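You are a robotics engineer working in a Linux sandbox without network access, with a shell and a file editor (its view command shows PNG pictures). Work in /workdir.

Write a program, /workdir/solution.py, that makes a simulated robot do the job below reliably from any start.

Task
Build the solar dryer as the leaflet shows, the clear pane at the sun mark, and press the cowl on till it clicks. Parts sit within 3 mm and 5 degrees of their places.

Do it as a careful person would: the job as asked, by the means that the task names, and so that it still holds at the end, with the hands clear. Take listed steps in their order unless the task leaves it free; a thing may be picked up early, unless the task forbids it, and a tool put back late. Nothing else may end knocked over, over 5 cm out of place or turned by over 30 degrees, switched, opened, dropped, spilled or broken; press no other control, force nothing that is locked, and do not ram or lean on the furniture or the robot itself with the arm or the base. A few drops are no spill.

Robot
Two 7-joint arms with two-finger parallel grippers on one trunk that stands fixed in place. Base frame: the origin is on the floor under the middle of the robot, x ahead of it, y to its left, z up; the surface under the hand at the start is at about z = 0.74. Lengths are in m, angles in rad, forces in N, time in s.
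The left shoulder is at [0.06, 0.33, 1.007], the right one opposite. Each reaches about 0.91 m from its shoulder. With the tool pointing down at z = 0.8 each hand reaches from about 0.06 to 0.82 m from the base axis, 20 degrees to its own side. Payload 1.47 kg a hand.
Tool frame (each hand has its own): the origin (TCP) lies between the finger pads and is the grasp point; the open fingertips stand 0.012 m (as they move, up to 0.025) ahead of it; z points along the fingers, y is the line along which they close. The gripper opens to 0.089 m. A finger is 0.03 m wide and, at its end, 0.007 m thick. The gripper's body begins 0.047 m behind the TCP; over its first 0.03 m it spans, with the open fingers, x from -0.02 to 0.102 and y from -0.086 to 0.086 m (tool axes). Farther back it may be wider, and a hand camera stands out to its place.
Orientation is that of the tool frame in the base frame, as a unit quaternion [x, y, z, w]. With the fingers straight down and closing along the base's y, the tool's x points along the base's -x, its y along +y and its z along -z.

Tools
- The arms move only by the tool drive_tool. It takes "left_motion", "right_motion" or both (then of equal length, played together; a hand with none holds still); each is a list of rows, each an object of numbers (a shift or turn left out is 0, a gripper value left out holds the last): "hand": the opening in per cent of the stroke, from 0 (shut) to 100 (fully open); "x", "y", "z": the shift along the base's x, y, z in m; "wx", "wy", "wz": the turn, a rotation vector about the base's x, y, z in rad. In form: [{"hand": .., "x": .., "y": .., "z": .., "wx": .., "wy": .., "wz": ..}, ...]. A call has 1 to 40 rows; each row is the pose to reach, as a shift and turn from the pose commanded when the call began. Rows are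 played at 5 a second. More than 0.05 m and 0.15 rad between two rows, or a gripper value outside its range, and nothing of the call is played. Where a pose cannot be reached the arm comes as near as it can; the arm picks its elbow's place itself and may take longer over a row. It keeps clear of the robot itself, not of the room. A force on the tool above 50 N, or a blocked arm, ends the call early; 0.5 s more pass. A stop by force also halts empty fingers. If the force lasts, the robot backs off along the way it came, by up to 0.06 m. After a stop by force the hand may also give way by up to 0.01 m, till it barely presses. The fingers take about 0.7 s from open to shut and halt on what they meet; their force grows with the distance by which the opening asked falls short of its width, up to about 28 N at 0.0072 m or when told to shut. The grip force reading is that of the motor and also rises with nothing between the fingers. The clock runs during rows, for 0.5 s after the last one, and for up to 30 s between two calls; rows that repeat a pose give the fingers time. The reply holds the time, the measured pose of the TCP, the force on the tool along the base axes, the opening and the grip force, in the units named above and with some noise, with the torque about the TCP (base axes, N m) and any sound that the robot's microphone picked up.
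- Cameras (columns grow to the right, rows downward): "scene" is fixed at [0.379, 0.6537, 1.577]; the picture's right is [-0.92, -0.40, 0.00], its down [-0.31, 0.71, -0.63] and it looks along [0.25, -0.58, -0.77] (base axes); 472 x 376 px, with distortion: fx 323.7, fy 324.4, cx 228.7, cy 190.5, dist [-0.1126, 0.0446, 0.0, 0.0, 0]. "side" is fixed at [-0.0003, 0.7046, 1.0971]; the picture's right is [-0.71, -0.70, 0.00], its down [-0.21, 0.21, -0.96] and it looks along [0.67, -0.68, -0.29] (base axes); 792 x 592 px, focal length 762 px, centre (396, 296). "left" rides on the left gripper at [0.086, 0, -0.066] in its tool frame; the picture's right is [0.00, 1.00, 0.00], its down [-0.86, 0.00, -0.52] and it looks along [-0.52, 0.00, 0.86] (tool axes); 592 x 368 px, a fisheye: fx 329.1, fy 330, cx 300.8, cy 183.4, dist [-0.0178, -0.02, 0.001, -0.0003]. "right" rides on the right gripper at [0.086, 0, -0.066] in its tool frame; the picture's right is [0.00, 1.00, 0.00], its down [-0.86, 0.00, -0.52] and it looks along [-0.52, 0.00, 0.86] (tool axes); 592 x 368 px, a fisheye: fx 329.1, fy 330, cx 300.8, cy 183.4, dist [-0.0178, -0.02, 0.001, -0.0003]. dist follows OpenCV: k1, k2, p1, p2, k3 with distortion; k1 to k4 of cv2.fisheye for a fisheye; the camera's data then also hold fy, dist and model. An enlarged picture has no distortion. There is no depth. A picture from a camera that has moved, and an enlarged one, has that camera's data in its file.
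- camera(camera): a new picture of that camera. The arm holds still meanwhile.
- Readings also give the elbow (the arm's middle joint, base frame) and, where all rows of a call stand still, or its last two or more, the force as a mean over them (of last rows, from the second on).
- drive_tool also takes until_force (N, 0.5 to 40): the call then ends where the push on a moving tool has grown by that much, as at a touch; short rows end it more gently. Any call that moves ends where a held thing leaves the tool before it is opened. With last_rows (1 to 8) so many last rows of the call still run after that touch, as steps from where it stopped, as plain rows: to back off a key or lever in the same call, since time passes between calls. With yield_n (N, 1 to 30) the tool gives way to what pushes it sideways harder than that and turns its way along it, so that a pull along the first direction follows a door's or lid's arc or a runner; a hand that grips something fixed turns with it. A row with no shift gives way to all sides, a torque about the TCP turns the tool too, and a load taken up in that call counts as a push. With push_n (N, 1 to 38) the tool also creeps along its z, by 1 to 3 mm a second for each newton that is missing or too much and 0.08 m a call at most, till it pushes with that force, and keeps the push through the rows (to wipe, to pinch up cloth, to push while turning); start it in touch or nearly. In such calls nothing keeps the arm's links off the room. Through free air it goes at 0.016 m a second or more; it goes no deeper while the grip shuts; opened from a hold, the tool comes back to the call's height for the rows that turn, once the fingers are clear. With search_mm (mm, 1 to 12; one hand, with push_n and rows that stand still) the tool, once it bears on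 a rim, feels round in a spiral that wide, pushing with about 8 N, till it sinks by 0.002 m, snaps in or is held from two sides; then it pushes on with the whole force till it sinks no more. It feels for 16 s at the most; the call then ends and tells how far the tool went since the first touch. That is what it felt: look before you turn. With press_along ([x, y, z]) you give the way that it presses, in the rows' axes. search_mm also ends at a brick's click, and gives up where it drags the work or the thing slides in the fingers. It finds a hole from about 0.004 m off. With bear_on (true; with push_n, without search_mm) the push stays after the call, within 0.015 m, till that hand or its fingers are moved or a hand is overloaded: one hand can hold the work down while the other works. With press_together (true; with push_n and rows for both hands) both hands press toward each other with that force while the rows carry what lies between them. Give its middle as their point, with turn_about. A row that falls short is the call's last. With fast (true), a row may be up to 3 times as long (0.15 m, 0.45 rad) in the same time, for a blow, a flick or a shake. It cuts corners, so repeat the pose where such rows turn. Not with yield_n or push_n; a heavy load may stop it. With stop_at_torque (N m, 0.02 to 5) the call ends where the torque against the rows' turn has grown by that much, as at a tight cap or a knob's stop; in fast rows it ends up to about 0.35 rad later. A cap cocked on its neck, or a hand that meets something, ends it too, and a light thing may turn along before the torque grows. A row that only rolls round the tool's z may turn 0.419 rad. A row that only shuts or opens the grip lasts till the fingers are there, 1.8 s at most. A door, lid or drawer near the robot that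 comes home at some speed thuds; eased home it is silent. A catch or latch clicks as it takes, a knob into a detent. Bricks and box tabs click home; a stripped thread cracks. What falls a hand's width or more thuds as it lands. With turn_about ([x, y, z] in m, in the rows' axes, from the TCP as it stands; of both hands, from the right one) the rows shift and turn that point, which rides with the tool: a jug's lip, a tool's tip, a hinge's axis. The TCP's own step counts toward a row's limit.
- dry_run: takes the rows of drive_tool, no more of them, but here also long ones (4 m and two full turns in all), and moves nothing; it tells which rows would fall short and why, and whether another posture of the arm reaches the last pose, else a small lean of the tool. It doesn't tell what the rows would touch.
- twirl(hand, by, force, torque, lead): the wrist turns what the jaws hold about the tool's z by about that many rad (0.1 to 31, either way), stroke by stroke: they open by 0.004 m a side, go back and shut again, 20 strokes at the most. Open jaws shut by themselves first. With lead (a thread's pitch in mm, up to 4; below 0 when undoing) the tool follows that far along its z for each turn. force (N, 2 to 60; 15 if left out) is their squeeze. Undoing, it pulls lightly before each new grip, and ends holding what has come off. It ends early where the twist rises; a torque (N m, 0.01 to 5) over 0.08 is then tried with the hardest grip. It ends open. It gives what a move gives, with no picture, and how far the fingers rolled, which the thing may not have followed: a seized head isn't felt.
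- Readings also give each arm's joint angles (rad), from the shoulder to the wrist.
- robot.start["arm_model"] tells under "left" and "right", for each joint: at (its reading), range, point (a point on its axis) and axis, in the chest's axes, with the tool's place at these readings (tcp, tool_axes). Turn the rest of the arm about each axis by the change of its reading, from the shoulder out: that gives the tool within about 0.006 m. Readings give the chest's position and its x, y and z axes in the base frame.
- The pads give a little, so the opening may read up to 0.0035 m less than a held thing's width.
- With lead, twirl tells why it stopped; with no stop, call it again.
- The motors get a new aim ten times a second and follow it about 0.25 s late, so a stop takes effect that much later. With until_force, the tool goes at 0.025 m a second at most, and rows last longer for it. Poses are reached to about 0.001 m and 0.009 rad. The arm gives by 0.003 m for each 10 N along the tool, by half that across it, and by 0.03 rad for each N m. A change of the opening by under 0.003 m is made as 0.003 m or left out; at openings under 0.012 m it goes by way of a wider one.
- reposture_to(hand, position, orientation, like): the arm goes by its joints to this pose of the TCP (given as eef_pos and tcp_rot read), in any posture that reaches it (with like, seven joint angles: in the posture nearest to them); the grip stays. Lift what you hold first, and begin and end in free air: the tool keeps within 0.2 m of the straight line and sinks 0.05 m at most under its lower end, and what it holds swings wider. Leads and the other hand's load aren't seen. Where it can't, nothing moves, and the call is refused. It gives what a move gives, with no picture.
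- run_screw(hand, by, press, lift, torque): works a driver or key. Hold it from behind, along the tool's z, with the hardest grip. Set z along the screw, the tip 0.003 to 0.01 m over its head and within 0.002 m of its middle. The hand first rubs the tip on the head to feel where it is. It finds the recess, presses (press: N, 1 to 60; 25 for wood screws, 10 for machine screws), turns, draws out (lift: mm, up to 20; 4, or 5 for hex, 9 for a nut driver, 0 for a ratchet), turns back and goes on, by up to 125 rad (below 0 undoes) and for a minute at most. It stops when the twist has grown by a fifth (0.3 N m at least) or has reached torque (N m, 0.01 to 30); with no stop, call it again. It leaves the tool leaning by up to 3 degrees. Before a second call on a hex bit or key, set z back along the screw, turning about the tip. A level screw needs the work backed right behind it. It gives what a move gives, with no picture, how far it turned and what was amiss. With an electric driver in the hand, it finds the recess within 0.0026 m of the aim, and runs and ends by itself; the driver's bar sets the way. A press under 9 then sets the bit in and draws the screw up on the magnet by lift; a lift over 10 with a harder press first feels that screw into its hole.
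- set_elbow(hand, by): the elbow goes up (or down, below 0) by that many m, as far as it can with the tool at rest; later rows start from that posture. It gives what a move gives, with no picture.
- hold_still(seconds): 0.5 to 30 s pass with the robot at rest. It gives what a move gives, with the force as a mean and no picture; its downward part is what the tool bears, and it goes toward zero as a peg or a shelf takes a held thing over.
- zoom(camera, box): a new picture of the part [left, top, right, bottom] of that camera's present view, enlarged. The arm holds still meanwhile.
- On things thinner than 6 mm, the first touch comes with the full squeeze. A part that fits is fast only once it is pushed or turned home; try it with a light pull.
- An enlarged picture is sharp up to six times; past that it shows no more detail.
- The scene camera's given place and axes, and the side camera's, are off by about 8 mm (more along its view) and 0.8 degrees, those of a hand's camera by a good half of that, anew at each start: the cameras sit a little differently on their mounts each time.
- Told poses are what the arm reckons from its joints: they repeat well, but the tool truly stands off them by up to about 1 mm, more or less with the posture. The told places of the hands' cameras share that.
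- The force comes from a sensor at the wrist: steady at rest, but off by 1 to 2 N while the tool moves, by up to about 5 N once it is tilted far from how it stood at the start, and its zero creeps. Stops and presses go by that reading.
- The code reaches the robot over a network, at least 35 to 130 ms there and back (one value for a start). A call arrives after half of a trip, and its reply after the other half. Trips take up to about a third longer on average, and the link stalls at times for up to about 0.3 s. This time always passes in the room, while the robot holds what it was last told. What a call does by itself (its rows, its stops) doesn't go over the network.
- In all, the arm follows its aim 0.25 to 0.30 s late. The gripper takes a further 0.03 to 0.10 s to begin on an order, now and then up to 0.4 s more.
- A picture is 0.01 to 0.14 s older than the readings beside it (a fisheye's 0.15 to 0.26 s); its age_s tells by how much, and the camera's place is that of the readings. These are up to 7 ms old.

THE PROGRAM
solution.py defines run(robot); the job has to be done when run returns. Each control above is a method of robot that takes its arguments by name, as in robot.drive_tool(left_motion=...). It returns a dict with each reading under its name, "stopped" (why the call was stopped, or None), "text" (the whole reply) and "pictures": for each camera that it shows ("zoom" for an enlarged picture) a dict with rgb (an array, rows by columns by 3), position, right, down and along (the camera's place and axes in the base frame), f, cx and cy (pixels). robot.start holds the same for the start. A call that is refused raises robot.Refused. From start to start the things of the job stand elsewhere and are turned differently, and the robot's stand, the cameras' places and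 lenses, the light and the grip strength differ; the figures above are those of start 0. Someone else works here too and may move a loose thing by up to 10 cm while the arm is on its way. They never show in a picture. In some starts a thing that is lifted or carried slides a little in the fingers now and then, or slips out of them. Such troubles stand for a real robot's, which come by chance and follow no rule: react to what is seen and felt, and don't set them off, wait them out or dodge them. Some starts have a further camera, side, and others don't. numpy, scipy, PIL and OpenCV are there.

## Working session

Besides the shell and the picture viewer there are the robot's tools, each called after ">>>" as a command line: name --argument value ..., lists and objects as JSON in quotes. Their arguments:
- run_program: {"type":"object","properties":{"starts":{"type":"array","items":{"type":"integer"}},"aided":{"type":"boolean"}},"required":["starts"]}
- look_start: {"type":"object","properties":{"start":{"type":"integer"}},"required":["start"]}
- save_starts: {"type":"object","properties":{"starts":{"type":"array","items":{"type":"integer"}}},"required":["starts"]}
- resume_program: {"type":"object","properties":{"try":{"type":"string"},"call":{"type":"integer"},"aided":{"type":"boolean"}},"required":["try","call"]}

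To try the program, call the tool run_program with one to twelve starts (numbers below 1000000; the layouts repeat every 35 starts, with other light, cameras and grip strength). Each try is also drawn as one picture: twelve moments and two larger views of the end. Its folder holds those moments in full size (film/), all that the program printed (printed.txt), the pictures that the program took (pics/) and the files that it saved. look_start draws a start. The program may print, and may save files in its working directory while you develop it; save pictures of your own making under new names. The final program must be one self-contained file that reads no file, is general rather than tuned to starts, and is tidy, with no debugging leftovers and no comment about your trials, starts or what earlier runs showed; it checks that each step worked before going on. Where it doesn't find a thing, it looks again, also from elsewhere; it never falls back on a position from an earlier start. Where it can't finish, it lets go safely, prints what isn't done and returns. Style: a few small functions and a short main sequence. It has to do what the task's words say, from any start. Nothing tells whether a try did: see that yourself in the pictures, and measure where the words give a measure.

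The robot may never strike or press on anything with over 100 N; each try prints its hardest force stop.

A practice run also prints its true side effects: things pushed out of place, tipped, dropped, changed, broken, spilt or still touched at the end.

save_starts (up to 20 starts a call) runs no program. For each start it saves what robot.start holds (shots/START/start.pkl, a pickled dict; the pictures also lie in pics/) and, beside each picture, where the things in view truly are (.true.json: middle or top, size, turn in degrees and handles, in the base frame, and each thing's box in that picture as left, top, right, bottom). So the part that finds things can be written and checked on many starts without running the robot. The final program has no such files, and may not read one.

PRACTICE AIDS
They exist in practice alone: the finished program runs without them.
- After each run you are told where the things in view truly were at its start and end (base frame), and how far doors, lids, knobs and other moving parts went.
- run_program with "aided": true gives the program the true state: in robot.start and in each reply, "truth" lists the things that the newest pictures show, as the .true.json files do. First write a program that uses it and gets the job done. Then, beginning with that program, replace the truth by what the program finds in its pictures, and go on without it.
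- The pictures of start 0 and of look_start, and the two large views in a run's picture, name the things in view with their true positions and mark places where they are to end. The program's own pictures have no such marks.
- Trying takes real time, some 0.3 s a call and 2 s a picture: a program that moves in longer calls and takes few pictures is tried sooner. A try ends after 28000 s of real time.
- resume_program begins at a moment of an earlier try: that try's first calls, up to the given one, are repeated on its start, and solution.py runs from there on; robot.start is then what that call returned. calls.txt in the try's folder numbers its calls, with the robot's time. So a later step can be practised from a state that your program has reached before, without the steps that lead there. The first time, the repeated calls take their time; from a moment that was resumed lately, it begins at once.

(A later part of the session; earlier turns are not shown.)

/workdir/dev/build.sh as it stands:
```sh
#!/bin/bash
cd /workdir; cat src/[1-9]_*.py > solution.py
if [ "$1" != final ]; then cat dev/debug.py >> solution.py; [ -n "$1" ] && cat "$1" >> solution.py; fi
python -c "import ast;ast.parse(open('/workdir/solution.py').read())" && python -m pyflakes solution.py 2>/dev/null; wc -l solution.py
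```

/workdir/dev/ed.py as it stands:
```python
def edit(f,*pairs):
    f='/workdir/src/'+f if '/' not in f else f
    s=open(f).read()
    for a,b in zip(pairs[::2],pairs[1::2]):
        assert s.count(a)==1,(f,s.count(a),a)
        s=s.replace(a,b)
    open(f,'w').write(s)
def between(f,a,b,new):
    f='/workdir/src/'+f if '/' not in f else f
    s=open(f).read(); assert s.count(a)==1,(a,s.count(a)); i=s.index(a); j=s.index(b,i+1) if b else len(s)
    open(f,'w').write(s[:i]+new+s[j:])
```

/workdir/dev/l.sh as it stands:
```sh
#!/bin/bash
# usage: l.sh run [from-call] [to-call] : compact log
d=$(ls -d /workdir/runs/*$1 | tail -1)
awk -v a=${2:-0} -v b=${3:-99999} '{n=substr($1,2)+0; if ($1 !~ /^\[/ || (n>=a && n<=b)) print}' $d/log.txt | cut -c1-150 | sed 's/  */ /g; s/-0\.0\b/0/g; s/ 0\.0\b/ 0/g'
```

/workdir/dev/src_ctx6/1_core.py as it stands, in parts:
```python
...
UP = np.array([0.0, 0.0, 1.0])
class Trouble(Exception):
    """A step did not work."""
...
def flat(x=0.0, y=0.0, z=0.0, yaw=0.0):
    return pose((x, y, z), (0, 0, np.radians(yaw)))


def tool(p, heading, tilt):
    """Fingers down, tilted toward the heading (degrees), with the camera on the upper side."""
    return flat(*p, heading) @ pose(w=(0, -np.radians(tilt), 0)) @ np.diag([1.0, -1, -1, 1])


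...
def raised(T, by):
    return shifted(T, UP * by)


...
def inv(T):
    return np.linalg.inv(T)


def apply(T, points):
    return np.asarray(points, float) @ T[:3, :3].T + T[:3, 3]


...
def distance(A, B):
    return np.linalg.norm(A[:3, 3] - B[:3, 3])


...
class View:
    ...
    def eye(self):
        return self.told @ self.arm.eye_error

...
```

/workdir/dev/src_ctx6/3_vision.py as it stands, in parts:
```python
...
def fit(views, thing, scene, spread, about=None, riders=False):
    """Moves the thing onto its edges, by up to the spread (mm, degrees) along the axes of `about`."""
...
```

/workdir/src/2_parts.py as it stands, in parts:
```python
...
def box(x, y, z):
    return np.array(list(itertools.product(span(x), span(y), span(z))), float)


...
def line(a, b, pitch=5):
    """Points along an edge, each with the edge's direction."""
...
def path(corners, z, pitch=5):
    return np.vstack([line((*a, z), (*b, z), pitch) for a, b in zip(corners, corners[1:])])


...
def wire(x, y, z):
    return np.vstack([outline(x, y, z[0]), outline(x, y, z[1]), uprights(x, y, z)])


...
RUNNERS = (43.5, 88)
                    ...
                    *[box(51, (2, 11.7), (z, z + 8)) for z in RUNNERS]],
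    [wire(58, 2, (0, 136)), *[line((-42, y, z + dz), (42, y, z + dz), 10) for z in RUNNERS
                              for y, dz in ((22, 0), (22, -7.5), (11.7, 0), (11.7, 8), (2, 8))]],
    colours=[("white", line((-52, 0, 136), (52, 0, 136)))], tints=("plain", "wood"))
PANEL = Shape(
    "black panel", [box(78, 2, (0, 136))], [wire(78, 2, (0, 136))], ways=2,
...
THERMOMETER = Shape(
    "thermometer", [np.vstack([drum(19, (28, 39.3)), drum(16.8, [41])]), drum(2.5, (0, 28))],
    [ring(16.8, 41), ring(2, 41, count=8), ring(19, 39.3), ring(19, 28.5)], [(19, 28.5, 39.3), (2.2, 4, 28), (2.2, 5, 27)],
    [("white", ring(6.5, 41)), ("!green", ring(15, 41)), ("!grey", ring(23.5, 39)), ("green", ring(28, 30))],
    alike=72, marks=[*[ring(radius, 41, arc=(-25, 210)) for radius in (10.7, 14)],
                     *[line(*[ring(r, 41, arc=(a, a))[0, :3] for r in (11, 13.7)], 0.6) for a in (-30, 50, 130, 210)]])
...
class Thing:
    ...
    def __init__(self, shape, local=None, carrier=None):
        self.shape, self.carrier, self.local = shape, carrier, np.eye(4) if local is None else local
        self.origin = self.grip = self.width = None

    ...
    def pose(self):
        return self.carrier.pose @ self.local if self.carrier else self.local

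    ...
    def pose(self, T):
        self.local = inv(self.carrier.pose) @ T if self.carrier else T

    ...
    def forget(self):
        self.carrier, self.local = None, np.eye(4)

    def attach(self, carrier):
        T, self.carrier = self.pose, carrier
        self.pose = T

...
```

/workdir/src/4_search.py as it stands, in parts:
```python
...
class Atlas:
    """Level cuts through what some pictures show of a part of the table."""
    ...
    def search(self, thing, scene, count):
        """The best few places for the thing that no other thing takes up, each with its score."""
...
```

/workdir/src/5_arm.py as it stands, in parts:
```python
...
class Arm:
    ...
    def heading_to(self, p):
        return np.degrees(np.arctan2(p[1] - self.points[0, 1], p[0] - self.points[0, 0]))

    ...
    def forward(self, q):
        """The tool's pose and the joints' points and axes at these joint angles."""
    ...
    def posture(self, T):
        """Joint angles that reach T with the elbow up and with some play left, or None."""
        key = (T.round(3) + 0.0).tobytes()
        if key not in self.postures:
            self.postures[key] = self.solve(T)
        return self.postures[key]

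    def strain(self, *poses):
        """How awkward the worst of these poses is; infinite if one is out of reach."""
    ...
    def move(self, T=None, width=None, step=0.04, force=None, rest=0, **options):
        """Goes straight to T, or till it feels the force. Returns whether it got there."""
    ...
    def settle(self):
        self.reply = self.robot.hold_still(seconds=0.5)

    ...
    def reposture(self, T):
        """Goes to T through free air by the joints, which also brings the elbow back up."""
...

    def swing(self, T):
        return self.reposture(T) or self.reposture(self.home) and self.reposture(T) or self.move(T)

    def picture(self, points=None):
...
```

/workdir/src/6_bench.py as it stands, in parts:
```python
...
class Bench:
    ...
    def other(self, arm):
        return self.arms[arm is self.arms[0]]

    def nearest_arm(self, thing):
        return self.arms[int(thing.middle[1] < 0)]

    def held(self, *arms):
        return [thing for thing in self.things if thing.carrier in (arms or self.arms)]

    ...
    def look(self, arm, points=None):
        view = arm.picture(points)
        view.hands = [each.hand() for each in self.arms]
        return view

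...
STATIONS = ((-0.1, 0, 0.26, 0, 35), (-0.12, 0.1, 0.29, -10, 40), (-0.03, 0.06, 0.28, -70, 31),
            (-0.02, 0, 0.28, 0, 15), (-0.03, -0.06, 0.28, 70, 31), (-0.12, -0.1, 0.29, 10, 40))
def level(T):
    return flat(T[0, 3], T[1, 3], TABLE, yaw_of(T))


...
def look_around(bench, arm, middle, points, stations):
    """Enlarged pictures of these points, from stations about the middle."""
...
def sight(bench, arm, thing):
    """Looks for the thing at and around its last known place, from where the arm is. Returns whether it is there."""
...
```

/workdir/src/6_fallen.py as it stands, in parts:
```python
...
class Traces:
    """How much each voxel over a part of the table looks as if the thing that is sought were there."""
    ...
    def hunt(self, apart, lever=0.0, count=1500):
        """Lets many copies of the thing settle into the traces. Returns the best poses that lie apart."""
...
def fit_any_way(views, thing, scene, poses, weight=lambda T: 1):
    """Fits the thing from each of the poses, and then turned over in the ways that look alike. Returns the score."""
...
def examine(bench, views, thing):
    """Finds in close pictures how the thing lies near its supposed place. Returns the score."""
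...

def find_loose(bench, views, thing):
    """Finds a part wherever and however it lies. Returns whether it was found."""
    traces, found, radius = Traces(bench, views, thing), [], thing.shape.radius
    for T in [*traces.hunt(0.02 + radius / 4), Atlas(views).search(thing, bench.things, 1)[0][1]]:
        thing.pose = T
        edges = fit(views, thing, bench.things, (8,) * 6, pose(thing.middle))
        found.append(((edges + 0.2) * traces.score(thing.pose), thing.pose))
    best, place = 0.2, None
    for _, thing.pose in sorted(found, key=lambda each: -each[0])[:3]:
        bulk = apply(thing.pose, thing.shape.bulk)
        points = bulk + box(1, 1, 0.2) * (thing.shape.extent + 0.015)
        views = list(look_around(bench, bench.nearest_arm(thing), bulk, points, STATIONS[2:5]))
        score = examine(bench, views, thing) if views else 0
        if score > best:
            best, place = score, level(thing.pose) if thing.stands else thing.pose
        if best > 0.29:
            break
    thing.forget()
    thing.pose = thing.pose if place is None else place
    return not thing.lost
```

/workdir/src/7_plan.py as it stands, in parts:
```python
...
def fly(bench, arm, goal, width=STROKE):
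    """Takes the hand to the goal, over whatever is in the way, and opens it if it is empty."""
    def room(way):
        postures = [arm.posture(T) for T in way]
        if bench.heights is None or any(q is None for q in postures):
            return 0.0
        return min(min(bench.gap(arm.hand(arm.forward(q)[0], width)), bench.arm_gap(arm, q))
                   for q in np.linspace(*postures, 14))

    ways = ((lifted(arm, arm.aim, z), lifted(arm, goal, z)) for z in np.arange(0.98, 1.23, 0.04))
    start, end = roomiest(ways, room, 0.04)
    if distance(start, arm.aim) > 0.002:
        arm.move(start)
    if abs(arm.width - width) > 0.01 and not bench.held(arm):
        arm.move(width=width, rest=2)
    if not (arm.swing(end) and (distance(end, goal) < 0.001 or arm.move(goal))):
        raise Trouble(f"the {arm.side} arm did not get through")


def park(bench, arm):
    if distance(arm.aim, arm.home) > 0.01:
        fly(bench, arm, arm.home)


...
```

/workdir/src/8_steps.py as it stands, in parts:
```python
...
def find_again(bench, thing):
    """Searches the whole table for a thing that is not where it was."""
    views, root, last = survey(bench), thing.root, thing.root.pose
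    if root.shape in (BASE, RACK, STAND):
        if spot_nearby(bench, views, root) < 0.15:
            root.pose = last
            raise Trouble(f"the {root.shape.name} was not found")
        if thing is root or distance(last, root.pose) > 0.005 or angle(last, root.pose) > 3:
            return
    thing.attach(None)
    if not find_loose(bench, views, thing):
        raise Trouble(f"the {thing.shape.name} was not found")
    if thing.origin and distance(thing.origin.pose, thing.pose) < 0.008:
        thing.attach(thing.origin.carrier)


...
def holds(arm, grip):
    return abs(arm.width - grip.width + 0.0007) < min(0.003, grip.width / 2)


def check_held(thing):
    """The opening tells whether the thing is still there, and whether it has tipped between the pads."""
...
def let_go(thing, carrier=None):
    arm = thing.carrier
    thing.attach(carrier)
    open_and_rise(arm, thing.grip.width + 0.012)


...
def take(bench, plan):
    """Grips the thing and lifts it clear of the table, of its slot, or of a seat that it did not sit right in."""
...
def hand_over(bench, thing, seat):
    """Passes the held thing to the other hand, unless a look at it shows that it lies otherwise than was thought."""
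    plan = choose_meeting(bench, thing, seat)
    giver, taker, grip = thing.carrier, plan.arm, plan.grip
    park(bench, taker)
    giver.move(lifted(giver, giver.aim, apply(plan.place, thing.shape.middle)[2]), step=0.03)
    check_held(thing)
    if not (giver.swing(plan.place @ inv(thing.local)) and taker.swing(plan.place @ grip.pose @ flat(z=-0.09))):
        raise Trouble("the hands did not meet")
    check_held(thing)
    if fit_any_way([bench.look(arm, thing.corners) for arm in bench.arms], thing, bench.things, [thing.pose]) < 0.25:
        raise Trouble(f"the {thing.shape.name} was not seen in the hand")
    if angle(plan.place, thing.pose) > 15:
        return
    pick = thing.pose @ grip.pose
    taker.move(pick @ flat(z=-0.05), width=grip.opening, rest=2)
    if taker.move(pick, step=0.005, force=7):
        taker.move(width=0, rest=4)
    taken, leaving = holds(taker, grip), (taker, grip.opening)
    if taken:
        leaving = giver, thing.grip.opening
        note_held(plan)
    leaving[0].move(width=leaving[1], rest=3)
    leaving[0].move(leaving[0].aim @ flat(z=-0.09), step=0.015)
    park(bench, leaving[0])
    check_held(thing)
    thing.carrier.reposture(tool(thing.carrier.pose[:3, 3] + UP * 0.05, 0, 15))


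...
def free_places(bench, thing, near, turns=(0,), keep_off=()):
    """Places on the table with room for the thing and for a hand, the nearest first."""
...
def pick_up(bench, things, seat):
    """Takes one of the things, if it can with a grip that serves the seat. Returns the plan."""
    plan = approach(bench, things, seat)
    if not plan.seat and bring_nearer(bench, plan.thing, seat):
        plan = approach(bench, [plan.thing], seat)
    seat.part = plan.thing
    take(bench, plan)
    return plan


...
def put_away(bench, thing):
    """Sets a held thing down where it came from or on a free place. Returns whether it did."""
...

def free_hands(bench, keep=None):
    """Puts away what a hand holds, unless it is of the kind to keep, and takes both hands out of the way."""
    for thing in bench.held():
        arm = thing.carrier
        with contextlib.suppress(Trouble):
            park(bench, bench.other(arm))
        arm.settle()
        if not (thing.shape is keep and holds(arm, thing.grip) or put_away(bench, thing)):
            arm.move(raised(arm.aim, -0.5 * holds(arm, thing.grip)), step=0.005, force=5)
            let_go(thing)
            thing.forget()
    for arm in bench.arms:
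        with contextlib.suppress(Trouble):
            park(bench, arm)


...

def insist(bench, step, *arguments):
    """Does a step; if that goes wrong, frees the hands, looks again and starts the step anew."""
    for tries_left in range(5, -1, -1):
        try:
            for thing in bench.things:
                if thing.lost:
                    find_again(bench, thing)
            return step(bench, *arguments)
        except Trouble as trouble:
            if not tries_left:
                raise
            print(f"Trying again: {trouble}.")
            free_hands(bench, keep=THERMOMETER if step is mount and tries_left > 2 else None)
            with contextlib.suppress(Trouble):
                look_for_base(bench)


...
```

View /workdir/dev/m.png

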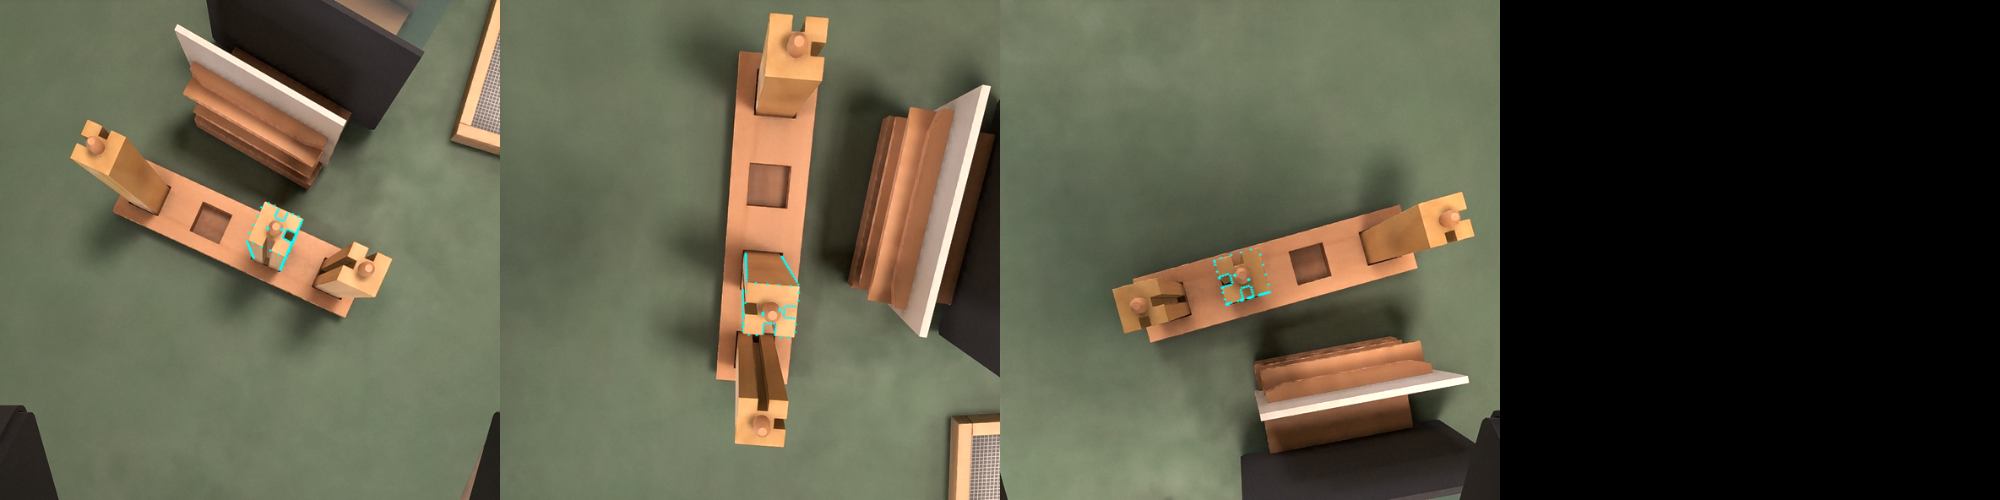

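```bash
cd /workdir && rm -rf dev/src_ctx7 && cp -r src dev/src_ctx7 && python - <<'EOF'
import sys; sys.path.insert(0,'dev')
from ed import *
edit('src/2_parts.py',
'''    [wire(58, 2, (0, 136)), *[line((-42, y, z + dz), (42, y, z + dz), 10) for z in RUNNERS
                              for y, dz in ((22, 0), (22, -7.5), (11.7, 0), (11.7, 8), (2, 8))]],
''','''    [wire(58, 2, (0, 136)), *[line((-42, y, z + dz), (42, y, z + dz), 10) for z in RUNNERS
                              for y, dz in ((22, 0), (22, -7.5), (11.7, 0), (11.7, 8), (2, 8), (2, -7.5))],
     *[line((x, 2, z + dz), (x, 22, z + dz)) for x in (-51, 51) for z in RUNNERS for dz in (0, -7.5)]],
''',
'self.origin = self.grip = self.width = None','self.origin = self.seat = self.grip = self.width = None')
edit('src/5_arm.py',
'''    def swing(self, T):
        return self.reposture(T) or self.reposture(self.home) and self.reposture(T) or self.move(T)
''','''    def sweep(self, T):
        """Goes straight to T, and turns the way round that the joints would."""
        start, goal = self.aim, self.posture(T)
        for part, q in zip((0.25, 0.5, 0.75), [] if goal is None else np.linspace(self.joints, goal, 5)[1:]):
            on_the_way = between(start, T, part)
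            on_the_way[:3, :3] = self.forward(q)[0][:3, :3]
            self.move(on_the_way)
        return self.move(T)

    def swing(self, T):
        return self.reposture(T) or self.reposture(self.home) and self.reposture(T) or self.sweep(T)
''')
between('src/6_fallen.py','def find_loose(','    return not thing.lost','''def find_loose(bench, views, thing):
    """Finds a part wherever and however it lies, its slot and its seat being likelier. Returns whether it was found."""
    traces, found, radius = Traces(bench, views, thing), [], thing.shape.radius
    homes = [seat for seat in (thing.origin, thing.seat) if seat and seat.carrier]

    def home():
        return next((seat.carrier for seat in homes if distance(seat.pose, thing.pose) < 0.008), None)

    for T in [*traces.hunt(0.02 + radius / 4), Atlas(views).search(thing, bench.things, 1)[0][1],
              *[seat.pose for seat in homes]]:
        thing.pose = T
        edges = fit(views, thing, bench.things, (3 if home() else 8,) * 6, pose(thing.middle))
        found.append(((edges + 0.2) * traces.score(thing.pose), thing.pose))
    best, place = 0.2, np.eye(4)
    for _, thing.pose in sorted(found, key=lambda each: -each[0])[:3]:
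        bulk = apply(thing.pose, thing.shape.bulk)
        points = bulk + box(1, 1, 0.2) * (thing.shape.extent + 0.015)
        views = list(look_around(bench, bench.nearest_arm(thing), bulk, points, STATIONS[2:5]))
        score = examine(bench, views, thing) * (1.5 if home() else 1) if views else 0
        if score > best:
            best, place = score, level(thing.pose) if thing.stands else thing.pose
        if best > 0.29:
            break
    thing.pose = place
    thing.attach(home())
''')
edit('src/8_steps.py',
'''        raise Trouble(f"the {thing.shape.name} was not found")
    if thing.origin and distance(thing.origin.pose, thing.pose) < 0.008:
        thing.attach(thing.origin.carrier)
''','''        raise Trouble(f"the {thing.shape.name} was not found")
''',
'''    if not (giver.swing(plan.place @ inv(thing.local)) and taker.swing(plan.place @ grip.pose @ flat(z=-0.09))):
        raise Trouble("the hands did not meet")
    check_held(thing)
    if fit_any_way([bench.look(arm, thing.corners) for arm in bench.arms], thing, bench.things, [thing.pose]) < 0.25:
''','''    facing = plan.place @ grip.pose @ flat(z=-0.11)
    if not (giver.swing(plan.place @ inv(thing.local)) and taker.swing(facing)):
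        raise Trouble("the hands did not meet")
    views = [bench.look(giver, thing.corners)]
    for roll in (55, -55, 0):
        taker.move(facing @ flat(yaw=roll))
        views.append(bench.look(taker, thing.corners))
    check_held(thing)
    if fit_any_way(views, thing, bench.things, [thing.pose]) < 0.25:
''',
'''    seat.part = plan.thing
    take(bench, plan)''','''    seat.part, plan.thing.seat = plan.thing, seat
    take(bench, plan)''')
between('src/8_steps.py','def free_hands(','def insist(','''def lay_down(bench, thing):
    """Lowers a thing that cannot be stood up onto a free place, till it touches."""
    arm = thing.carrier
    for T, in free_places(bench, thing, (0.55, 0.3 * arm.sign)):
        over = tool(T[:3, 3] + UP * 0.35, 0, 15)
        if arm.strain(over, raised(over, -0.3)) < 1:
            with contextlib.suppress(Trouble):
                fly(bench, arm, over)
            break
    arm.move(raised(arm.aim, -0.5), step=0.005, force=5)


def free_hands(bench, keep=False):
    """Puts away what a hand holds and takes both hands out of the way. It may keep what cannot be stood up."""
    for thing in bench.held():
        arm = thing.carrier
        with contextlib.suppress(Trouble):
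            park(bench, bench.other(arm))
        arm.settle()
        if not (keep and thing.shape is THERMOMETER) and put_away(bench, thing) or keep and holds(arm, thing.grip):
            continue
        if holds(arm, thing.grip):
            lay_down(bench, thing)
        let_go(thing)
        thing.forget()
    for arm in bench.arms:
        with contextlib.suppress(Trouble):
            park(bench, arm)


def look_for_base(bench):
    base = bench.base
    arm = bench.nearest_arm(base)
    arm = bench.other(arm) if bench.held(arm) else arm
    over = flat(*base.pose[:3, 3], arm.heading_to(base.pose[:3, 3])) @ tool((-0.16, 0, 0.36), 0, 38)
    fly(bench, arm, over)
    if not sight(bench, arm, base):
        find_again(bench, base)


''')
edit('src/8_steps.py','keep=THERMOMETER if step is mount and tries_left > 2 else None','keep=step is mount and tries_left > 2')
edit('src/7_plan.py','for z in np.arange(0.98, 1.23, 0.04))','for z in np.arange(0.98, 1.23, 0.04)\n            if z > 1.13 or not bench.held(arm))')
EOF
cat dev/ed.py; tail -32 src/6_fallen.py; grep -n "def insist" -B3 -A16 src/8_steps.py
```

```text
def edit(f,*pairs):
    f='/workdir/src/'+f if '/' not in f else f
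    s=open(f).read()
    for a,b in zip(pairs[::2],pairs[1::2]):
        assert s.count(a)==1,(f,s.count(a),a)
        s=s.replace(a,b)
    open(f,'w').write(s)
def between(f,a,b,new):
    f='/workdir/src/'+f if '/' not in f else f
    s=open(f).read(); assert s.count(a)==1,(a,s.count(a)); i=s.index(a); j=s.index(b,i+1) if b else len(s)
    open(f,'w').write(s[:i]+new+s[j:])
    if thing.shape in ROUND:
        poses += [flat(*apply(poses[0], middle), yaw) @ pose(w=(np.radians(lean), 0, 0)) @ pose(-middle)
                  for lean, yaw in [(0, 0), (180, 0), *itertools.product((60, 90, 157), range(0, 360, 30))]]
    return fit_any_way(views, thing, bench.things, poses, traces.score)


def find_loose(bench, views, thing):
    """Finds a part wherever and however it lies, its slot and its seat being likelier. Returns whether it was found."""
    traces, found, radius = Traces(bench, views, thing), [], thing.shape.radius
    homes = [seat for seat in (thing.origin, thing.seat) if seat and seat.carrier]

    def home():
        return next((seat.carrier for seat in homes if distance(seat.pose, thing.pose) < 0.008), None)

    for T in [*traces.hunt(0.02 + radius / 4), Atlas(views).search(thing, bench.things, 1)[0][1],
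              *[seat.pose for seat in homes]]:
        thing.pose = T
        edges = fit(views, thing, bench.things, (3 if home() else 8,) * 6, pose(thing.middle))
        found.append(((edges + 0.2) * traces.score(thing.pose), thing.pose))
    best, place = 0.2, np.eye(4)
    for _, thing.pose in sorted(found, key=lambda each: -each[0])[:3]:
        bulk = apply(thing.pose, thing.shape.bulk)
        points = bulk + box(1, 1, 0.2) * (thing.shape.extent + 0.015)
        views = list(look_around(bench, bench.nearest_arm(thing), bulk, points, STATIONS[2:5]))
        score = examine(bench, views, thing) * (1.5 if home() else 1) if views else 0
        if score > best:
            best, place = score, level(thing.pose) if thing.stands else thing.pose
        if best > 0.29:
            break
    thing.pose = place
    thing.attach(home())
    return not thing.lost
573-        find_again(bench, base)
574-
575-
576:def insist(bench, step, *arguments):
577-    """Does a step; if that goes wrong, frees the hands, looks again and starts the step anew."""
578-    for tries_left in range(5, -1, -1):
579-        try:
580-            for thing in bench.things:
581-                if thing.lost:
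582-                    find_again(bench, thing)
583-            return step(bench, *arguments)
584-        except Trouble as trouble:
585-            if not tries_left:
586-                raise
587-            print(f"Trying again: {trouble}.")
588-            free_hands(bench, keep=step is mount and tries_left > 2)
589-            with contextlib.suppress(Trouble):
590-                look_for_base(bench)
591-
592-
```

```bash
cd /workdir && dev/build.sh && python -c "import ast;ast.parse(open('solution.py').read())" && python dev/t11.py 023_start6:169 | cut -c1-250
```

```text
2160 solution.py
023_start6 169 post survey 0.20*0.61 [663. 371. 824.] 0.45*0.35 [620. -44. 774.] 0.35*0.35 [766. -47. 775.] 6s
```

>>> run_program --starts '[47,6,36,37,39,41,43,46]' --aided true

```text
start 47: the program ran to its end; ended at 1063 s after 614 calls; force stops 0; side effects: none; picture: runs/024_start47/film.png
truly, at the start (base frame, m): dryer base middle [0.645, 0.0, 0.753], turned -90.0 degrees; heat stone middle [0.425, 0.275, 0.751], turned 54.0 degrees; grooved post middle [0.552, 0.4, 0.829], turned -90.0 degrees; grooved post middle [0.608, 0.4, 0.829], turned 90.0 degrees; grooved post middle [0.662, 0.4, 0.829], turned 0.0 degrees; grooved post middle [0.717, 0.4, 0.829], turned -90.0 degrees; runner wall middle [0.56, 0.322, 0.813], turned -166.0 degrees; runner wall middle [0.601, 0.155, 0.813], turned 14.0 degrees; black panel middle [0.575, 0.26, 0.814], turned 14.0 degrees; clear pane middle [0.586, 0.214, 0.814], turned 14.0 degrees; drying sieve middle [0.639, 0.514, 0.749], turned -174.0 degrees; drying sieve middle [0.464, -0.249, 0.749], turned -87.0 degrees; dryer roof middle [0.668, -0.27, 0.753], turned -91.0 degrees; chimney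 pipe middle [0.788, -0.426, 0.775], turned 17.0 degrees; stem thermometer middle [0.506, -0.458, 0.761], turned 155.0 degrees; chimney cowl middle [0.65, -0.537, 0.76], turned 31.0 degrees
truly, at the end (base frame, m): dryer base middle [0.55, -0.014, 0.753], turned -90.0 degrees; heat stone middle [0.549, -0.014, 0.773], turned 90.0 degrees; grooved post middle [0.485, 0.071, 0.831], turned -90.0 degrees; grooved post middle [0.485, -0.099, 0.831], turned 0.0 degrees; grooved post middle [0.615, 0.07, 0.831], turned 180.0 degrees; grooved post middle [0.615, -0.099, 0.831], turned 90.0 degrees; runner wall middle [0.55, -0.089, 0.83], turned 180.0 degrees; runner wall middle [0.55, 0.061, 0.83], turned 0.0 degrees; black panel middle [0.616, -0.015, 0.83], turned -90.0 degrees; clear pane middle [0.486, -0.014, 0.83], turned -90.0 degrees; drying sieve middle [0.55, -0.015, 0.859], turned -90.0 degrees; drying sieve middle [0.551, -0.015, 0.815], turned -90.0 degrees; dryer roof middle [0.551, -0.013, 0.915], turned -90.0 degrees; chimney pipe middle [0.551, -0.013, 0.944], turned 26.0 degrees; stem thermometer middle [0.522, -0.074, 0.901], turned -90.0 degrees; chimney cowl middle [0.551, -0.013, 0.989], turned 40.0 degrees
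[612] The solar dryer is built.

start 6: the program ran to its end; ended at 1697 s after 956 calls; force stops 0; side effects: none; picture: runs/024_start6/film.png
truly, at the start (base frame, m): dryer base middle [0.696, -0.042, 0.753], turned -91.0 degrees; heat stone middle [0.76, 0.474, 0.751], turned -13.0 degrees; grooved post middle [0.599, 0.356, 0.829], turned -91.0 degrees; grooved post middle [0.654, 0.356, 0.829], turned 89.0 degrees; grooved post middle [0.709, 0.355, 0.829], turned -1.0 degrees; grooved post middle [0.764, 0.355, 0.829], turned -91.0 degrees; runner wall middle [0.701, 0.279, 0.813], turned 174.0 degrees; runner wall middle [0.684, 0.109, 0.813], turned -6.0 degrees; black panel middle [0.695, 0.216, 0.814], turned -6.0 degrees; clear pane middle [0.69, 0.169, 0.814], turned -6.0 degrees; drying sieve middle [0.509, 0.128, 0.749], turned -83.0 degrees; drying sieve middle [0.511, -0.156, 0.749], turned 179.0 degrees; dryer roof middle [0.711, -0.304, 0.753], turned 86.0 degrees; chimney pipe middle [0.718, -0.482, 0.775], turned 113.0 degrees; stem thermometer middle [0.475, -0.338, 0.76], turned 23.0 degrees; chimney cowl middle [0.633, -0.477, 0.76], turned -53.0 degrees
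truly, at the end (base frame, m): dryer base middle [0.565, -0.044, 0.753], turned -90.0 degrees; heat stone middle [0.565, -0.044, 0.773], turned -90.0 degrees; grooved post middle [0.63, 0.041, 0.831], turned -180.0 degrees; grooved post middle [0.63, -0.129, 0.831], turned 90.0 degrees; grooved post middle [0.5, -0.129, 0.831], turned 0.0 degrees; grooved post middle [0.501, 0.04, 0.831], turned -90.0 degrees; runner wall middle [0.566, -0.119, 0.83], turned -180.0 degrees; runner wall middle [0.566, 0.031, 0.83], turned 0.0 degrees; black panel middle [0.63, -0.044, 0.83], turned -90.0 degrees; clear pane middle [0.501, -0.045, 0.83], turned -90.0 degrees; drying sieve middle [0.565, -0.045, 0.815], turned -90.0 degrees; drying sieve middle [0.565, -0.045, 0.859], turned 90.0 degrees; dryer roof middle [0.565, -0.043, 0.915], turned -90.0 degrees; chimney pipe middle [0.565, -0.043, 0.944], turned 103.0 degrees; stem thermometer middle [0.534, -0.103, 0.901], turned -96.0 degrees; chimney cowl middle [0.565, -0.043, 0.989], turned -62.0 degrees
[382] Trying again: the left runner wall did not go in.
[829] Trying again: the thermometer slipped out.
[913] Trying again: the thermometer was not carried through.
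[954] The solar dryer is built.

start 36: the program ran to its end; ended at 1279 s after 681 calls; force stops 0; side effects: none; picture: runs/024_start36/film.png
truly, at the start (base frame, m): dryer base middle [0.549, -0.058, 0.753], turned -91.0 degrees; heat stone middle [0.666, 0.394, 0.751], turned -37.0 degrees; grooved post middle [0.392, 0.348, 0.829], turned -91.0 degrees; grooved post middle [0.447, 0.347, 0.829], turned 89.0 degrees; grooved post middle [0.502, 0.346, 0.829], turned -1.0 degrees; grooved post middle [0.557, 0.345, 0.829], turned -91.0 degrees; runner wall middle [0.627, 0.276, 0.813], turned 175.0 degrees; runner wall middle [0.613, 0.105, 0.813], turned -5.0 degrees; black panel middle [0.622, 0.213, 0.814], turned -5.0 degrees; clear pane middle [0.618, 0.165, 0.814], turned -5.0 degrees; drying sieve middle [0.422, 0.21, 0.749], turned -156.0 degrees; drying sieve middle [0.359, -0.271, 0.749], turned 62.0 degrees; dryer roof middle [0.576, -0.313, 0.753], turned -91.0 degrees; chimney pipe middle [0.374, -0.502, 0.775], turned 73.0 degrees; stem thermometer middle [0.576, -0.478, 0.761], turned -90.0 degrees; chimney cowl middle [0.75, -0.384, 0.76], turned 124.0 degrees
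truly, at the end (base frame, m): dryer base middle [0.549, -0.058, 0.753], turned -91.0 degrees; heat stone middle [0.549, -0.058, 0.773], turned -91.0 degrees; grooved post middle [0.486, 0.028, 0.831], turned -91.0 degrees; grooved post middle [0.616, 0.026, 0.831], turned 180.0 degrees; grooved post middle [0.483, -0.142, 0.831], turned -2.0 degrees; grooved post middle [0.614, -0.144, 0.831], turned 89.0 degrees; runner wall middle [0.549, -0.133, 0.83], turned 179.0 degrees; runner wall middle [0.551, 0.017, 0.83], turned -1.0 degrees; black panel middle [0.615, -0.06, 0.83], turned -91.0 degrees; clear pane middle [0.484, -0.057, 0.83], turned -91.0 degrees; drying sieve middle [0.55, -0.058, 0.859], turned -91.0 degrees; drying sieve middle [0.55, -0.059, 0.815], turned 89.0 degrees; dryer roof middle [0.55, -0.057, 0.915], turned -91.0 degrees; chimney pipe middle [0.55, -0.057, 0.944], turned 82.0 degrees; stem thermometer middle [0.52, -0.117, 0.901], turned -91.0 degrees; chimney cowl middle [0.55, -0.057, 0.989], turned 132.0 degrees
[51] Trying again: the stone slipped out.
[158] Trying again: the post slipped out.
[440] Trying again: the sieve slipped out.
[679] The solar dryer is built.

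start 37: the program ran to its end; ended at 1188 s after 714 calls; force stops 0; side effects: none; picture: runs/024_start37/film.png
truly, at the start (base frame, m): dryer base middle [0.629, -0.103, 0.753], turned -82.0 degrees; heat stone middle [0.751, 0.387, 0.751], turned -95.0 degrees; grooved post middle [0.502, 0.3, 0.829], turned -90.0 degrees; grooved post middle [0.558, 0.3, 0.829], turned 90.0 degrees; grooved post middle [0.612, 0.3, 0.829], turned 0.0 degrees; grooved post middle [0.667, 0.3, 0.829], turned -90.0 degrees; runner wall middle [0.632, 0.23, 0.813], turned -168.0 degrees; runner wall middle [0.669, 0.063, 0.813], turned 12.0 degrees; black panel middle [0.646, 0.168, 0.814], turned 12.0 degrees; clear pane middle [0.656, 0.121, 0.814], turned 12.0 degrees; drying sieve middle [0.445, 0.147, 0.749], turned -75.0 degrees; drying sieve middle [0.414, -0.309, 0.749], turned -76.0 degrees; dryer roof middle [0.61, -0.356, 0.753], turned -87.0 degrees; chimney pipe middle [0.455, -0.537, 0.775], turned 65.0 degrees; stem thermometer middle [0.879, -0.461, 0.761], turned 160.0 degrees; chimney cowl middle [0.328, -0.509, 0.76], turned 40.0 degrees
truly, at the end (base frame, m): dryer base middle [0.49, -0.091, 0.753], turned -90.0 degrees; heat stone middle [0.49, -0.091, 0.773], turned -90.0 degrees; grooved post middle [0.425, -0.006, 0.831], turned -90.0 degrees; grooved post middle [0.425, -0.176, 0.831], turned 0.0 degrees; grooved post middle [0.555, -0.005, 0.831], turned -180.0 degrees; grooved post middle [0.555, -0.175, 0.831], turned 90.0 degrees; runner wall middle [0.49, -0.165, 0.83], turned -180.0 degrees; runner wall middle [0.491, -0.016, 0.83], turned 0.0 degrees; black panel middle [0.555, -0.09, 0.83], turned -90.0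 degrees; clear pane middle [0.425, -0.091, 0.83], turned 90.0 degrees; drying sieve middle [0.49, -0.092, 0.815], turned -90.0 degrees; drying sieve middle [0.491, -0.09, 0.859], turned -90.0 degrees; dryer roof middle [0.491, -0.091, 0.915], turned -90.0 degrees; chimney pipe middle [0.491, -0.091, 0.944], turned 76.0 degrees; stem thermometer middle [0.46, -0.151, 0.901], turned -90.0 degrees; chimney cowl middle [0.491, -0.091, 0.989], turned 50.0 degrees
[101] Trying again: the stone does not sit right.
[121] Trying again: the stone was not seen in the hand.
[433] Trying again: the black panel does not sit right.
[712] The solar dryer is built.

start 39: the program ran to its end; ended at 978 s after 546 calls; force stops 0; side effects: none; picture: runs/024_start39/film.png
truly, at the start (base frame, m): dryer base middle [0.557, -0.001, 0.753], turned -85.0 degrees; heat stone middle [0.52, 0.364, 0.751], turned -85.0 degrees; grooved post middle [0.607, 0.43, 0.829], turned -78.0 degrees; grooved post middle [0.66, 0.441, 0.829], turned 102.0 degrees; grooved post middle [0.714, 0.453, 0.829], turned 12.0 degrees; grooved post middle [0.768, 0.465, 0.829], turned -78.0 degrees; runner wall middle [0.73, 0.335, 0.813], turned 173.0 degrees; runner wall middle [0.711, 0.165, 0.813], turned -7.0 degrees; black panel middle [0.723, 0.273, 0.814], turned -7.0 degrees; clear pane middle [0.718, 0.225, 0.814], turned -7.0 degrees; drying sieve middle [0.461, 0.213, 0.749], turned 90.0 degrees; drying sieve middle [0.493, -0.218, 0.749], turned -93.0 degrees; dryer roof middle [0.675, -0.247, 0.753], turned -89.0 degrees; chimney pipe middle [0.834, -0.426, 0.775], turned 96.0 degrees; stem thermometer middle [0.654, -0.416, 0.761], turned 68.0 degrees; chimney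 cowl middle [0.741, -0.506, 0.76], turned -67.0 degrees
truly, at the end (base frame, m): dryer base middle [0.557, -0.001, 0.753], turned -85.0 degrees; heat stone middle [0.557, -0.001, 0.773], turned -85.0 degrees; grooved post middle [0.614, 0.089, 0.831], turned -175.0 degrees; grooved post middle [0.63, -0.079, 0.831], turned 95.0 degrees; grooved post middle [0.5, -0.091, 0.831], turned 5.0 degrees; grooved post middle [0.485, 0.078, 0.831], turned -85.0 degrees; runner wall middle [0.564, -0.075, 0.83], turned -175.0 degrees; runner wall middle [0.551, 0.074, 0.83], turned 5.0 degrees; black panel middle [0.622, 0.005, 0.83], turned -85.0 degrees; clear pane middle [0.493, -0.007, 0.83], turned -85.0 degrees; drying sieve middle [0.557, 0.0, 0.815], turned 95.0 degrees; drying sieve middle [0.557, -0.001, 0.859], turned -85.0 degrees; dryer roof middle [0.557, -0.001, 0.915], turned -85.0 degrees; chimney pipe middle [0.558, -0.001, 0.944], turned 91.0 degrees; stem thermometer middle [0.532, -0.063, 0.901], turned -86.0 degrees; chimney cowl middle [0.558, -0.001, 0.989], turned -72.0 degrees
[544] The solar dryer is built.

start 41: the program ran to its end; ended at 1261 s after 704 calls; force stops 0; side effects: none; picture: runs/024_start41/film.png
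truly, at the start (base frame, m): dryer base middle [0.696, -0.042, 0.753], turned -91.0 degrees; heat stone middle [0.76, 0.474, 0.751], turned -13.0 degrees; grooved post middle [0.599, 0.356, 0.829], turned -91.0 degrees; grooved post middle [0.654, 0.356, 0.829], turned 89.0 degrees; grooved post middle [0.709, 0.355, 0.829], turned -1.0 degrees; grooved post middle [0.764, 0.355, 0.829], turned -91.0 degrees; runner wall middle [0.701, 0.279, 0.813], turned 174.0 degrees; runner wall middle [0.684, 0.109, 0.813], turned -6.0 degrees; black panel middle [0.695, 0.216, 0.814], turned -6.0 degrees; clear pane middle [0.69, 0.169, 0.814], turned -6.0 degrees; drying sieve middle [0.509, 0.128, 0.749], turned -83.0 degrees; drying sieve middle [0.511, -0.156, 0.749], turned 179.0 degrees; dryer roof middle [0.711, -0.304, 0.753], turned 86.0 degrees; chimney pipe middle [0.718, -0.482, 0.775], turned 113.0 degrees; stem thermometer middle [0.475, -0.338, 0.76], turned 23.0 degrees; chimney cowl middle [0.633, -0.477, 0.76], turned -53.0 degrees
truly, at the end (base frame, m): dryer base middle [0.565, -0.045, 0.753], turned -90.0 degrees; heat stone middle [0.565, -0.046, 0.773], turned -90.0 degrees; grooved post middle [0.631, 0.04, 0.831], turned 180.0 degrees; grooved post middle [0.63, -0.131, 0.831], turned 90.0 degrees; grooved post middle [0.5, -0.13, 0.831], turned 0.0 degrees; grooved post middle [0.501, 0.04, 0.831], turned -90.0 degrees; runner wall middle [0.565, -0.121, 0.83], turned 180.0 degrees; runner wall middle [0.566, 0.03, 0.83], turned 0.0 degrees; black panel middle [0.63, -0.046, 0.83], turned -90.0 degrees; clear pane middle [0.5, -0.046, 0.83], turned -90.0 degrees; drying sieve middle [0.566, -0.045, 0.815], turned -90.0 degrees; drying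 sieve middle [0.566, -0.045, 0.859], turned 90.0 degrees; dryer roof middle [0.565, -0.045, 0.915], turned -90.0 degrees; chimney pipe middle [0.565, -0.046, 0.944], turned 122.0 degrees; stem thermometer middle [0.534, -0.105, 0.901], turned -91.0 degrees; chimney cowl middle [0.565, -0.046, 0.989], turned -43.0 degrees
[663] Trying again: the thermometer was not carried through.
[702] The solar dryer is built.

start 43: the program ran to its end; ended at 1758 s after 902 calls; force stops 0; side effects: none; picture: runs/024_start43/film.png
truly, at the start (base frame, m): dryer base middle [0.647, -0.099, 0.753], turned -90.0 degrees; heat stone middle [0.485, -0.063, 0.751], turned -51.0 degrees; grooved post middle [0.66, 0.351, 0.829], turned -107.0 degrees; grooved post middle [0.713, 0.335, 0.829], turned 73.0 degrees; grooved post middle [0.765, 0.319, 0.829], turned -17.0 degrees; grooved post middle [0.818, 0.303, 0.829], turned -107.0 degrees; runner wall middle [0.711, 0.229, 0.813], turned 175.0 degrees; runner wall middle [0.697, 0.058, 0.813], turned -5.0 degrees; black panel middle [0.705, 0.166, 0.814], turned -5.0 degrees; clear pane middle [0.702, 0.118, 0.814], turned -5.0 degrees; drying sieve middle [0.528, 0.136, 0.749], turned 3.0 degrees; drying sieve middle [0.503, -0.343, 0.749], turned -92.0 degrees; dryer roof middle [0.715, -0.361, 0.753], turned -79.0 degrees; chimney pipe middle [0.837, -0.53, 0.775], turned 45.0 degrees; stem thermometer middle [0.519, -0.22, 0.761], turned 12.0 degrees; chimney cowl middle [0.591, -0.615, 0.76], turned 28.0 degrees
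truly, at the end (base frame, m): dryer base middle [0.564, -0.09, 0.753], turned -90.0 degrees; heat stone middle [0.565, -0.09, 0.773], turned -90.0 degrees; grooved post middle [0.63, -0.174, 0.831], turned 90.0 degrees; grooved post middle [0.629, -0.004, 0.831], turned -180.0 degrees; grooved post middle [0.5, -0.175, 0.831], turned 0.0 degrees; grooved post middle [0.499, -0.005, 0.831], turned -90.0 degrees; runner wall middle [0.565, -0.165, 0.83], turned -180.0 degrees; runner wall middle [0.564, -0.015, 0.83], turned 1.0 degrees; black panel middle [0.629, -0.089, 0.83], turned -90.0 degrees; clear pane middle [0.5, -0.09, 0.83], turned -90.0 degrees; drying sieve middle [0.565, -0.09, 0.859], turned 91.0 degrees; drying sieve middle [0.565, -0.09, 0.815], turned -90.0 degrees; dryer roof middle [0.564, -0.088, 0.915], turned -90.0 degrees; chimney pipe middle [0.564, -0.088, 0.944], turned 41.0 degrees; stem thermometer middle [0.534, -0.148, 0.901], turned -90.0 degrees; chimney cowl middle [0.564, -0.088, 0.989], turned 19.0 degrees
[52] Trying again: the stone slipped out.
[449] Trying again: the lower sieve does not sit right.
[491] Trying again: the sieve slipped out.
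[530] Trying again: the sieve slipped out.
[797] Trying again: the thermometer is out of reach.
[900] The solar dryer is built.

start 46: the program ran to its end; ended at 1238 s after 685 calls; force stops 0; side effects: none; picture: runs/024_start46/film.png
truly, at the start (base frame, m): dryer base middle [0.629, -0.104, 0.753], turned -97.0 degrees; heat stone middle [0.431, 0.411, 0.751], turned 122.0 degrees; grooved post middle [0.514, 0.314, 0.829], turned -89.0 degrees; grooved post middle [0.569, 0.314, 0.829], turned 91.0 degrees; grooved post middle [0.624, 0.315, 0.829], turned 1.0 degrees; grooved post middle [0.679, 0.315, 0.829], turned -89.0 degrees; runner wall middle [0.621, 0.233, 0.813], turned 173.0 degrees; runner wall middle [0.599, 0.063, 0.813], turned -7.0 degrees; black panel middle [0.613, 0.17, 0.814], turned -7.0 degrees; clear pane middle [0.607, 0.122, 0.814], turned -7.0 degrees; drying sieve middle [0.424, 0.002, 0.749], turned 166.0 degrees; drying sieve middle [0.415, -0.179, 0.749], turned -72.0 degrees; dryer roof middle [0.638, -0.386, 0.753], turned -92.0 degrees; chimney pipe middle [0.745, -0.567, 0.775], turned 166.0 degrees; stem thermometer middle [0.536, -0.423, 0.765], turned 111.0 degrees; chimney cowl middle [0.459, -0.556, 0.76], turned -25.0 degrees
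truly, at the end (base frame, m): dryer base middle [0.505, -0.09, 0.753], turned -90.0 degrees; heat stone middle [0.505, -0.09, 0.773], turned 90.0 degrees; grooved post middle [0.44, -0.005, 0.831], turned -90.0 degrees; grooved post middle [0.44, -0.175, 0.831], turned 0.0 degrees; grooved post middle [0.57, -0.006, 0.831], turned 179.0 degrees; grooved post middle [0.57, -0.176, 0.831], turned 90.0 degrees; runner wall middle [0.505, -0.165, 0.83], turned 180.0 degrees; runner wall middle [0.505, -0.016, 0.83], turned 0.0 degrees; black panel middle [0.569, -0.091, 0.83], turned -90.0 degrees; clear pane middle [0.44, -0.09, 0.83], turned -90.0 degrees; drying sieve middle [0.505, -0.09, 0.859], turned 90.0 degrees; drying sieve middle [0.505, -0.09, 0.815], turned -90.0 degrees; dryer roof middle [0.505, -0.09, 0.915], turned -90.0 degrees; chimney pipe middle [0.505, -0.09, 0.944], turned 175.0 degrees; stem thermometer middle [0.475, -0.15, 0.901], turned -90.0 degrees; chimney cowl middle [0.505, -0.09, 0.989], turned -16.0 degrees
[683] The solar dryer is built.
```

```bash
cd /workdir && echo "--- 6 wall" && dev/l.sh 024_start6 300 386 | grep -v "base +" | cut -c1-140 | tail -42
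```

```text
--- 6 wall
[304 536s] lookout 5 605.4 -306.2 994.9 -180.0 -79.0 100.0
[308 540s] fit#257 post lr 0.47 d= 0.1 0.1 0 0 0 0.1
[308 540s] fit#258 post lr 0.56 d= 0.1 0 0 0 0 0
[308 540s] fit#259.. best runner wall 0.55 d= -0.8 0.2 0 0.1 -0.1 -0.1
[315 557s] IN right runner wall True rel goal 0.3 -0.9 0.6 0.1 -0.1 0.3 F [-0.1 0.1 0.4] calls 7
[320 561s] fit#266 runner wall lr 0.80 d= 0.9 2.6 -0.6 0.5 -0.1 -0.1
[320 561s] SEATED right runner wall True 0.9 1.6 0 0.6 -0.2 -0.2
[321 565s] MOUNT left runner wall
[321 565s] plan left runner wall left cost 0.17 pick [683. 116. 878.] hd -7 tilt 11 put [563. 40. 895.] hd 0
[324 569s] fit#267 rack + l 0.65 d= -0.8 -0.5 0 0 0 0
[324 569s] fit#268 runner wall l 0.70 d= -1.0 0.1 0 0 0 -0.1
[324 569s] plan left runner wall left cost 0.03 pick [683. 115. 878.] hd -7 tilt 11 put [563. 40. 895.] hd 0
[327 572s] fit#269 rack + l 0.63 d= 0.1 0.4 0 0 0 0.1
[327 572s] fit#270 runner wall l 0.63 d= -0.2 0.2 0 0.1 0 -0.1
[329 578s] took, width 0.0041
[331 582s] drawn load 0.80
[331 582s] way [684 122 928] [624 141 928] [624 141 928] [598 98 928] [ 598 98 1027] [ 589 84 1027] [ 589 84 1075] [ 563 40 1075]
[339 593s] lookout 18 537.1 -172.6 1078.1 -180.0 29.0 -100.0
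[343 598s] fit#274 post lr 0.74 d= 0.1 0.1 0 0.1 0 0
[343 598s] fit#275 post lr 0.66 d= 0 0 0 0 0 0
[343 598s] fit#276.. best runner wall 0.45 d= 1.8 3.9 -10.7 1.4 0 0.1
[343 598s] fit#280.. best runner wall 0.46 d= 0.1 0.1 0 0.1 0 0
[350 610s] IN left runner wall False rel goal -1.0 0.4 129.2 0 0.1 0 F [-0.3 0.2 0.5] calls 7
[354 612s] fit#292 post lr 0.71 d= 0.1 0 0 0 0 0
[354 612s] fit#293 post lr 0.64 d= -0.1 0 0 0 0 0
[354 612s] fit#294.. best runner wall 0.43 d= 0.4 0.2 0.1 0 -0.3 0.1
[361 625s] IN left runner wall False rel goal -0.5 -0.3 123.4 -0.1 -0.4 0.1 F [-0.1 0.6 0.7] calls 7
[365 627s] fit#301 post lr 0.69 d= 0 0.1 0 0 0 0
[365 627s] fit#302 post lr 0.65 d= 0 0 0 0 0 0
[365 627s] fit#303.. best runner wall 0.46 d= 11.6 -0.2 1.7 -0.1 -5.4 0.1
[365 627s] fit#307.. best runner wall 0.46 d= 0.1 0 0 0 0 0
[365 627s] plan left runner wall left cost 0.01 pick [ 564. 41. 1060.] hd -0 tilt 10 put [562. 41. 903.] hd -0
[370 639s] IN left runner wall False rel goal -1.1 0 124.9 -0.1 0 -0.1 F [-0.2 -0.1 0.6] calls 5
[374 641s] fit#319 post lr 0.71 d= 0 0.1 0 0 0 0.1
[374 641s] fit#320 post lr 0.65 d= 0 0 0 0 0 0
[374 641s] fit#321.. best runner wall 0.42 d= 8.1 -0.6 1.1 -0.1 -3.8 0.2
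[374 641s] fit#325.. best runner wall 0.43 d= 0.5 0 0 0 -0.2 0
[374 641s] plan left runner wall left cost 0.01 pick [ 563. 41. 1058.] hd -0 tilt 16 put [561. 41. 902.] hd -1
[381 655s] IN left runner wall False rel goal -1.4 0.2 129.4 0 0.1 0 F [0.3 0.4 0.6] calls 7
[382 656s] !! Trying again: the left runner wall did not go in.
[384 660s] plan place left cost 0.14 pick [ 561. 40. 1056.] hd -0 tilt 20 put [682. 115. 886.] hd -8
[384 660s] way [ 561 41 1082] [ 587 82 1082] [ 587 82 1035] [ 595 96 1035] [595 96 930] [621 137 930] [621 137 930] [682 113 930]
```

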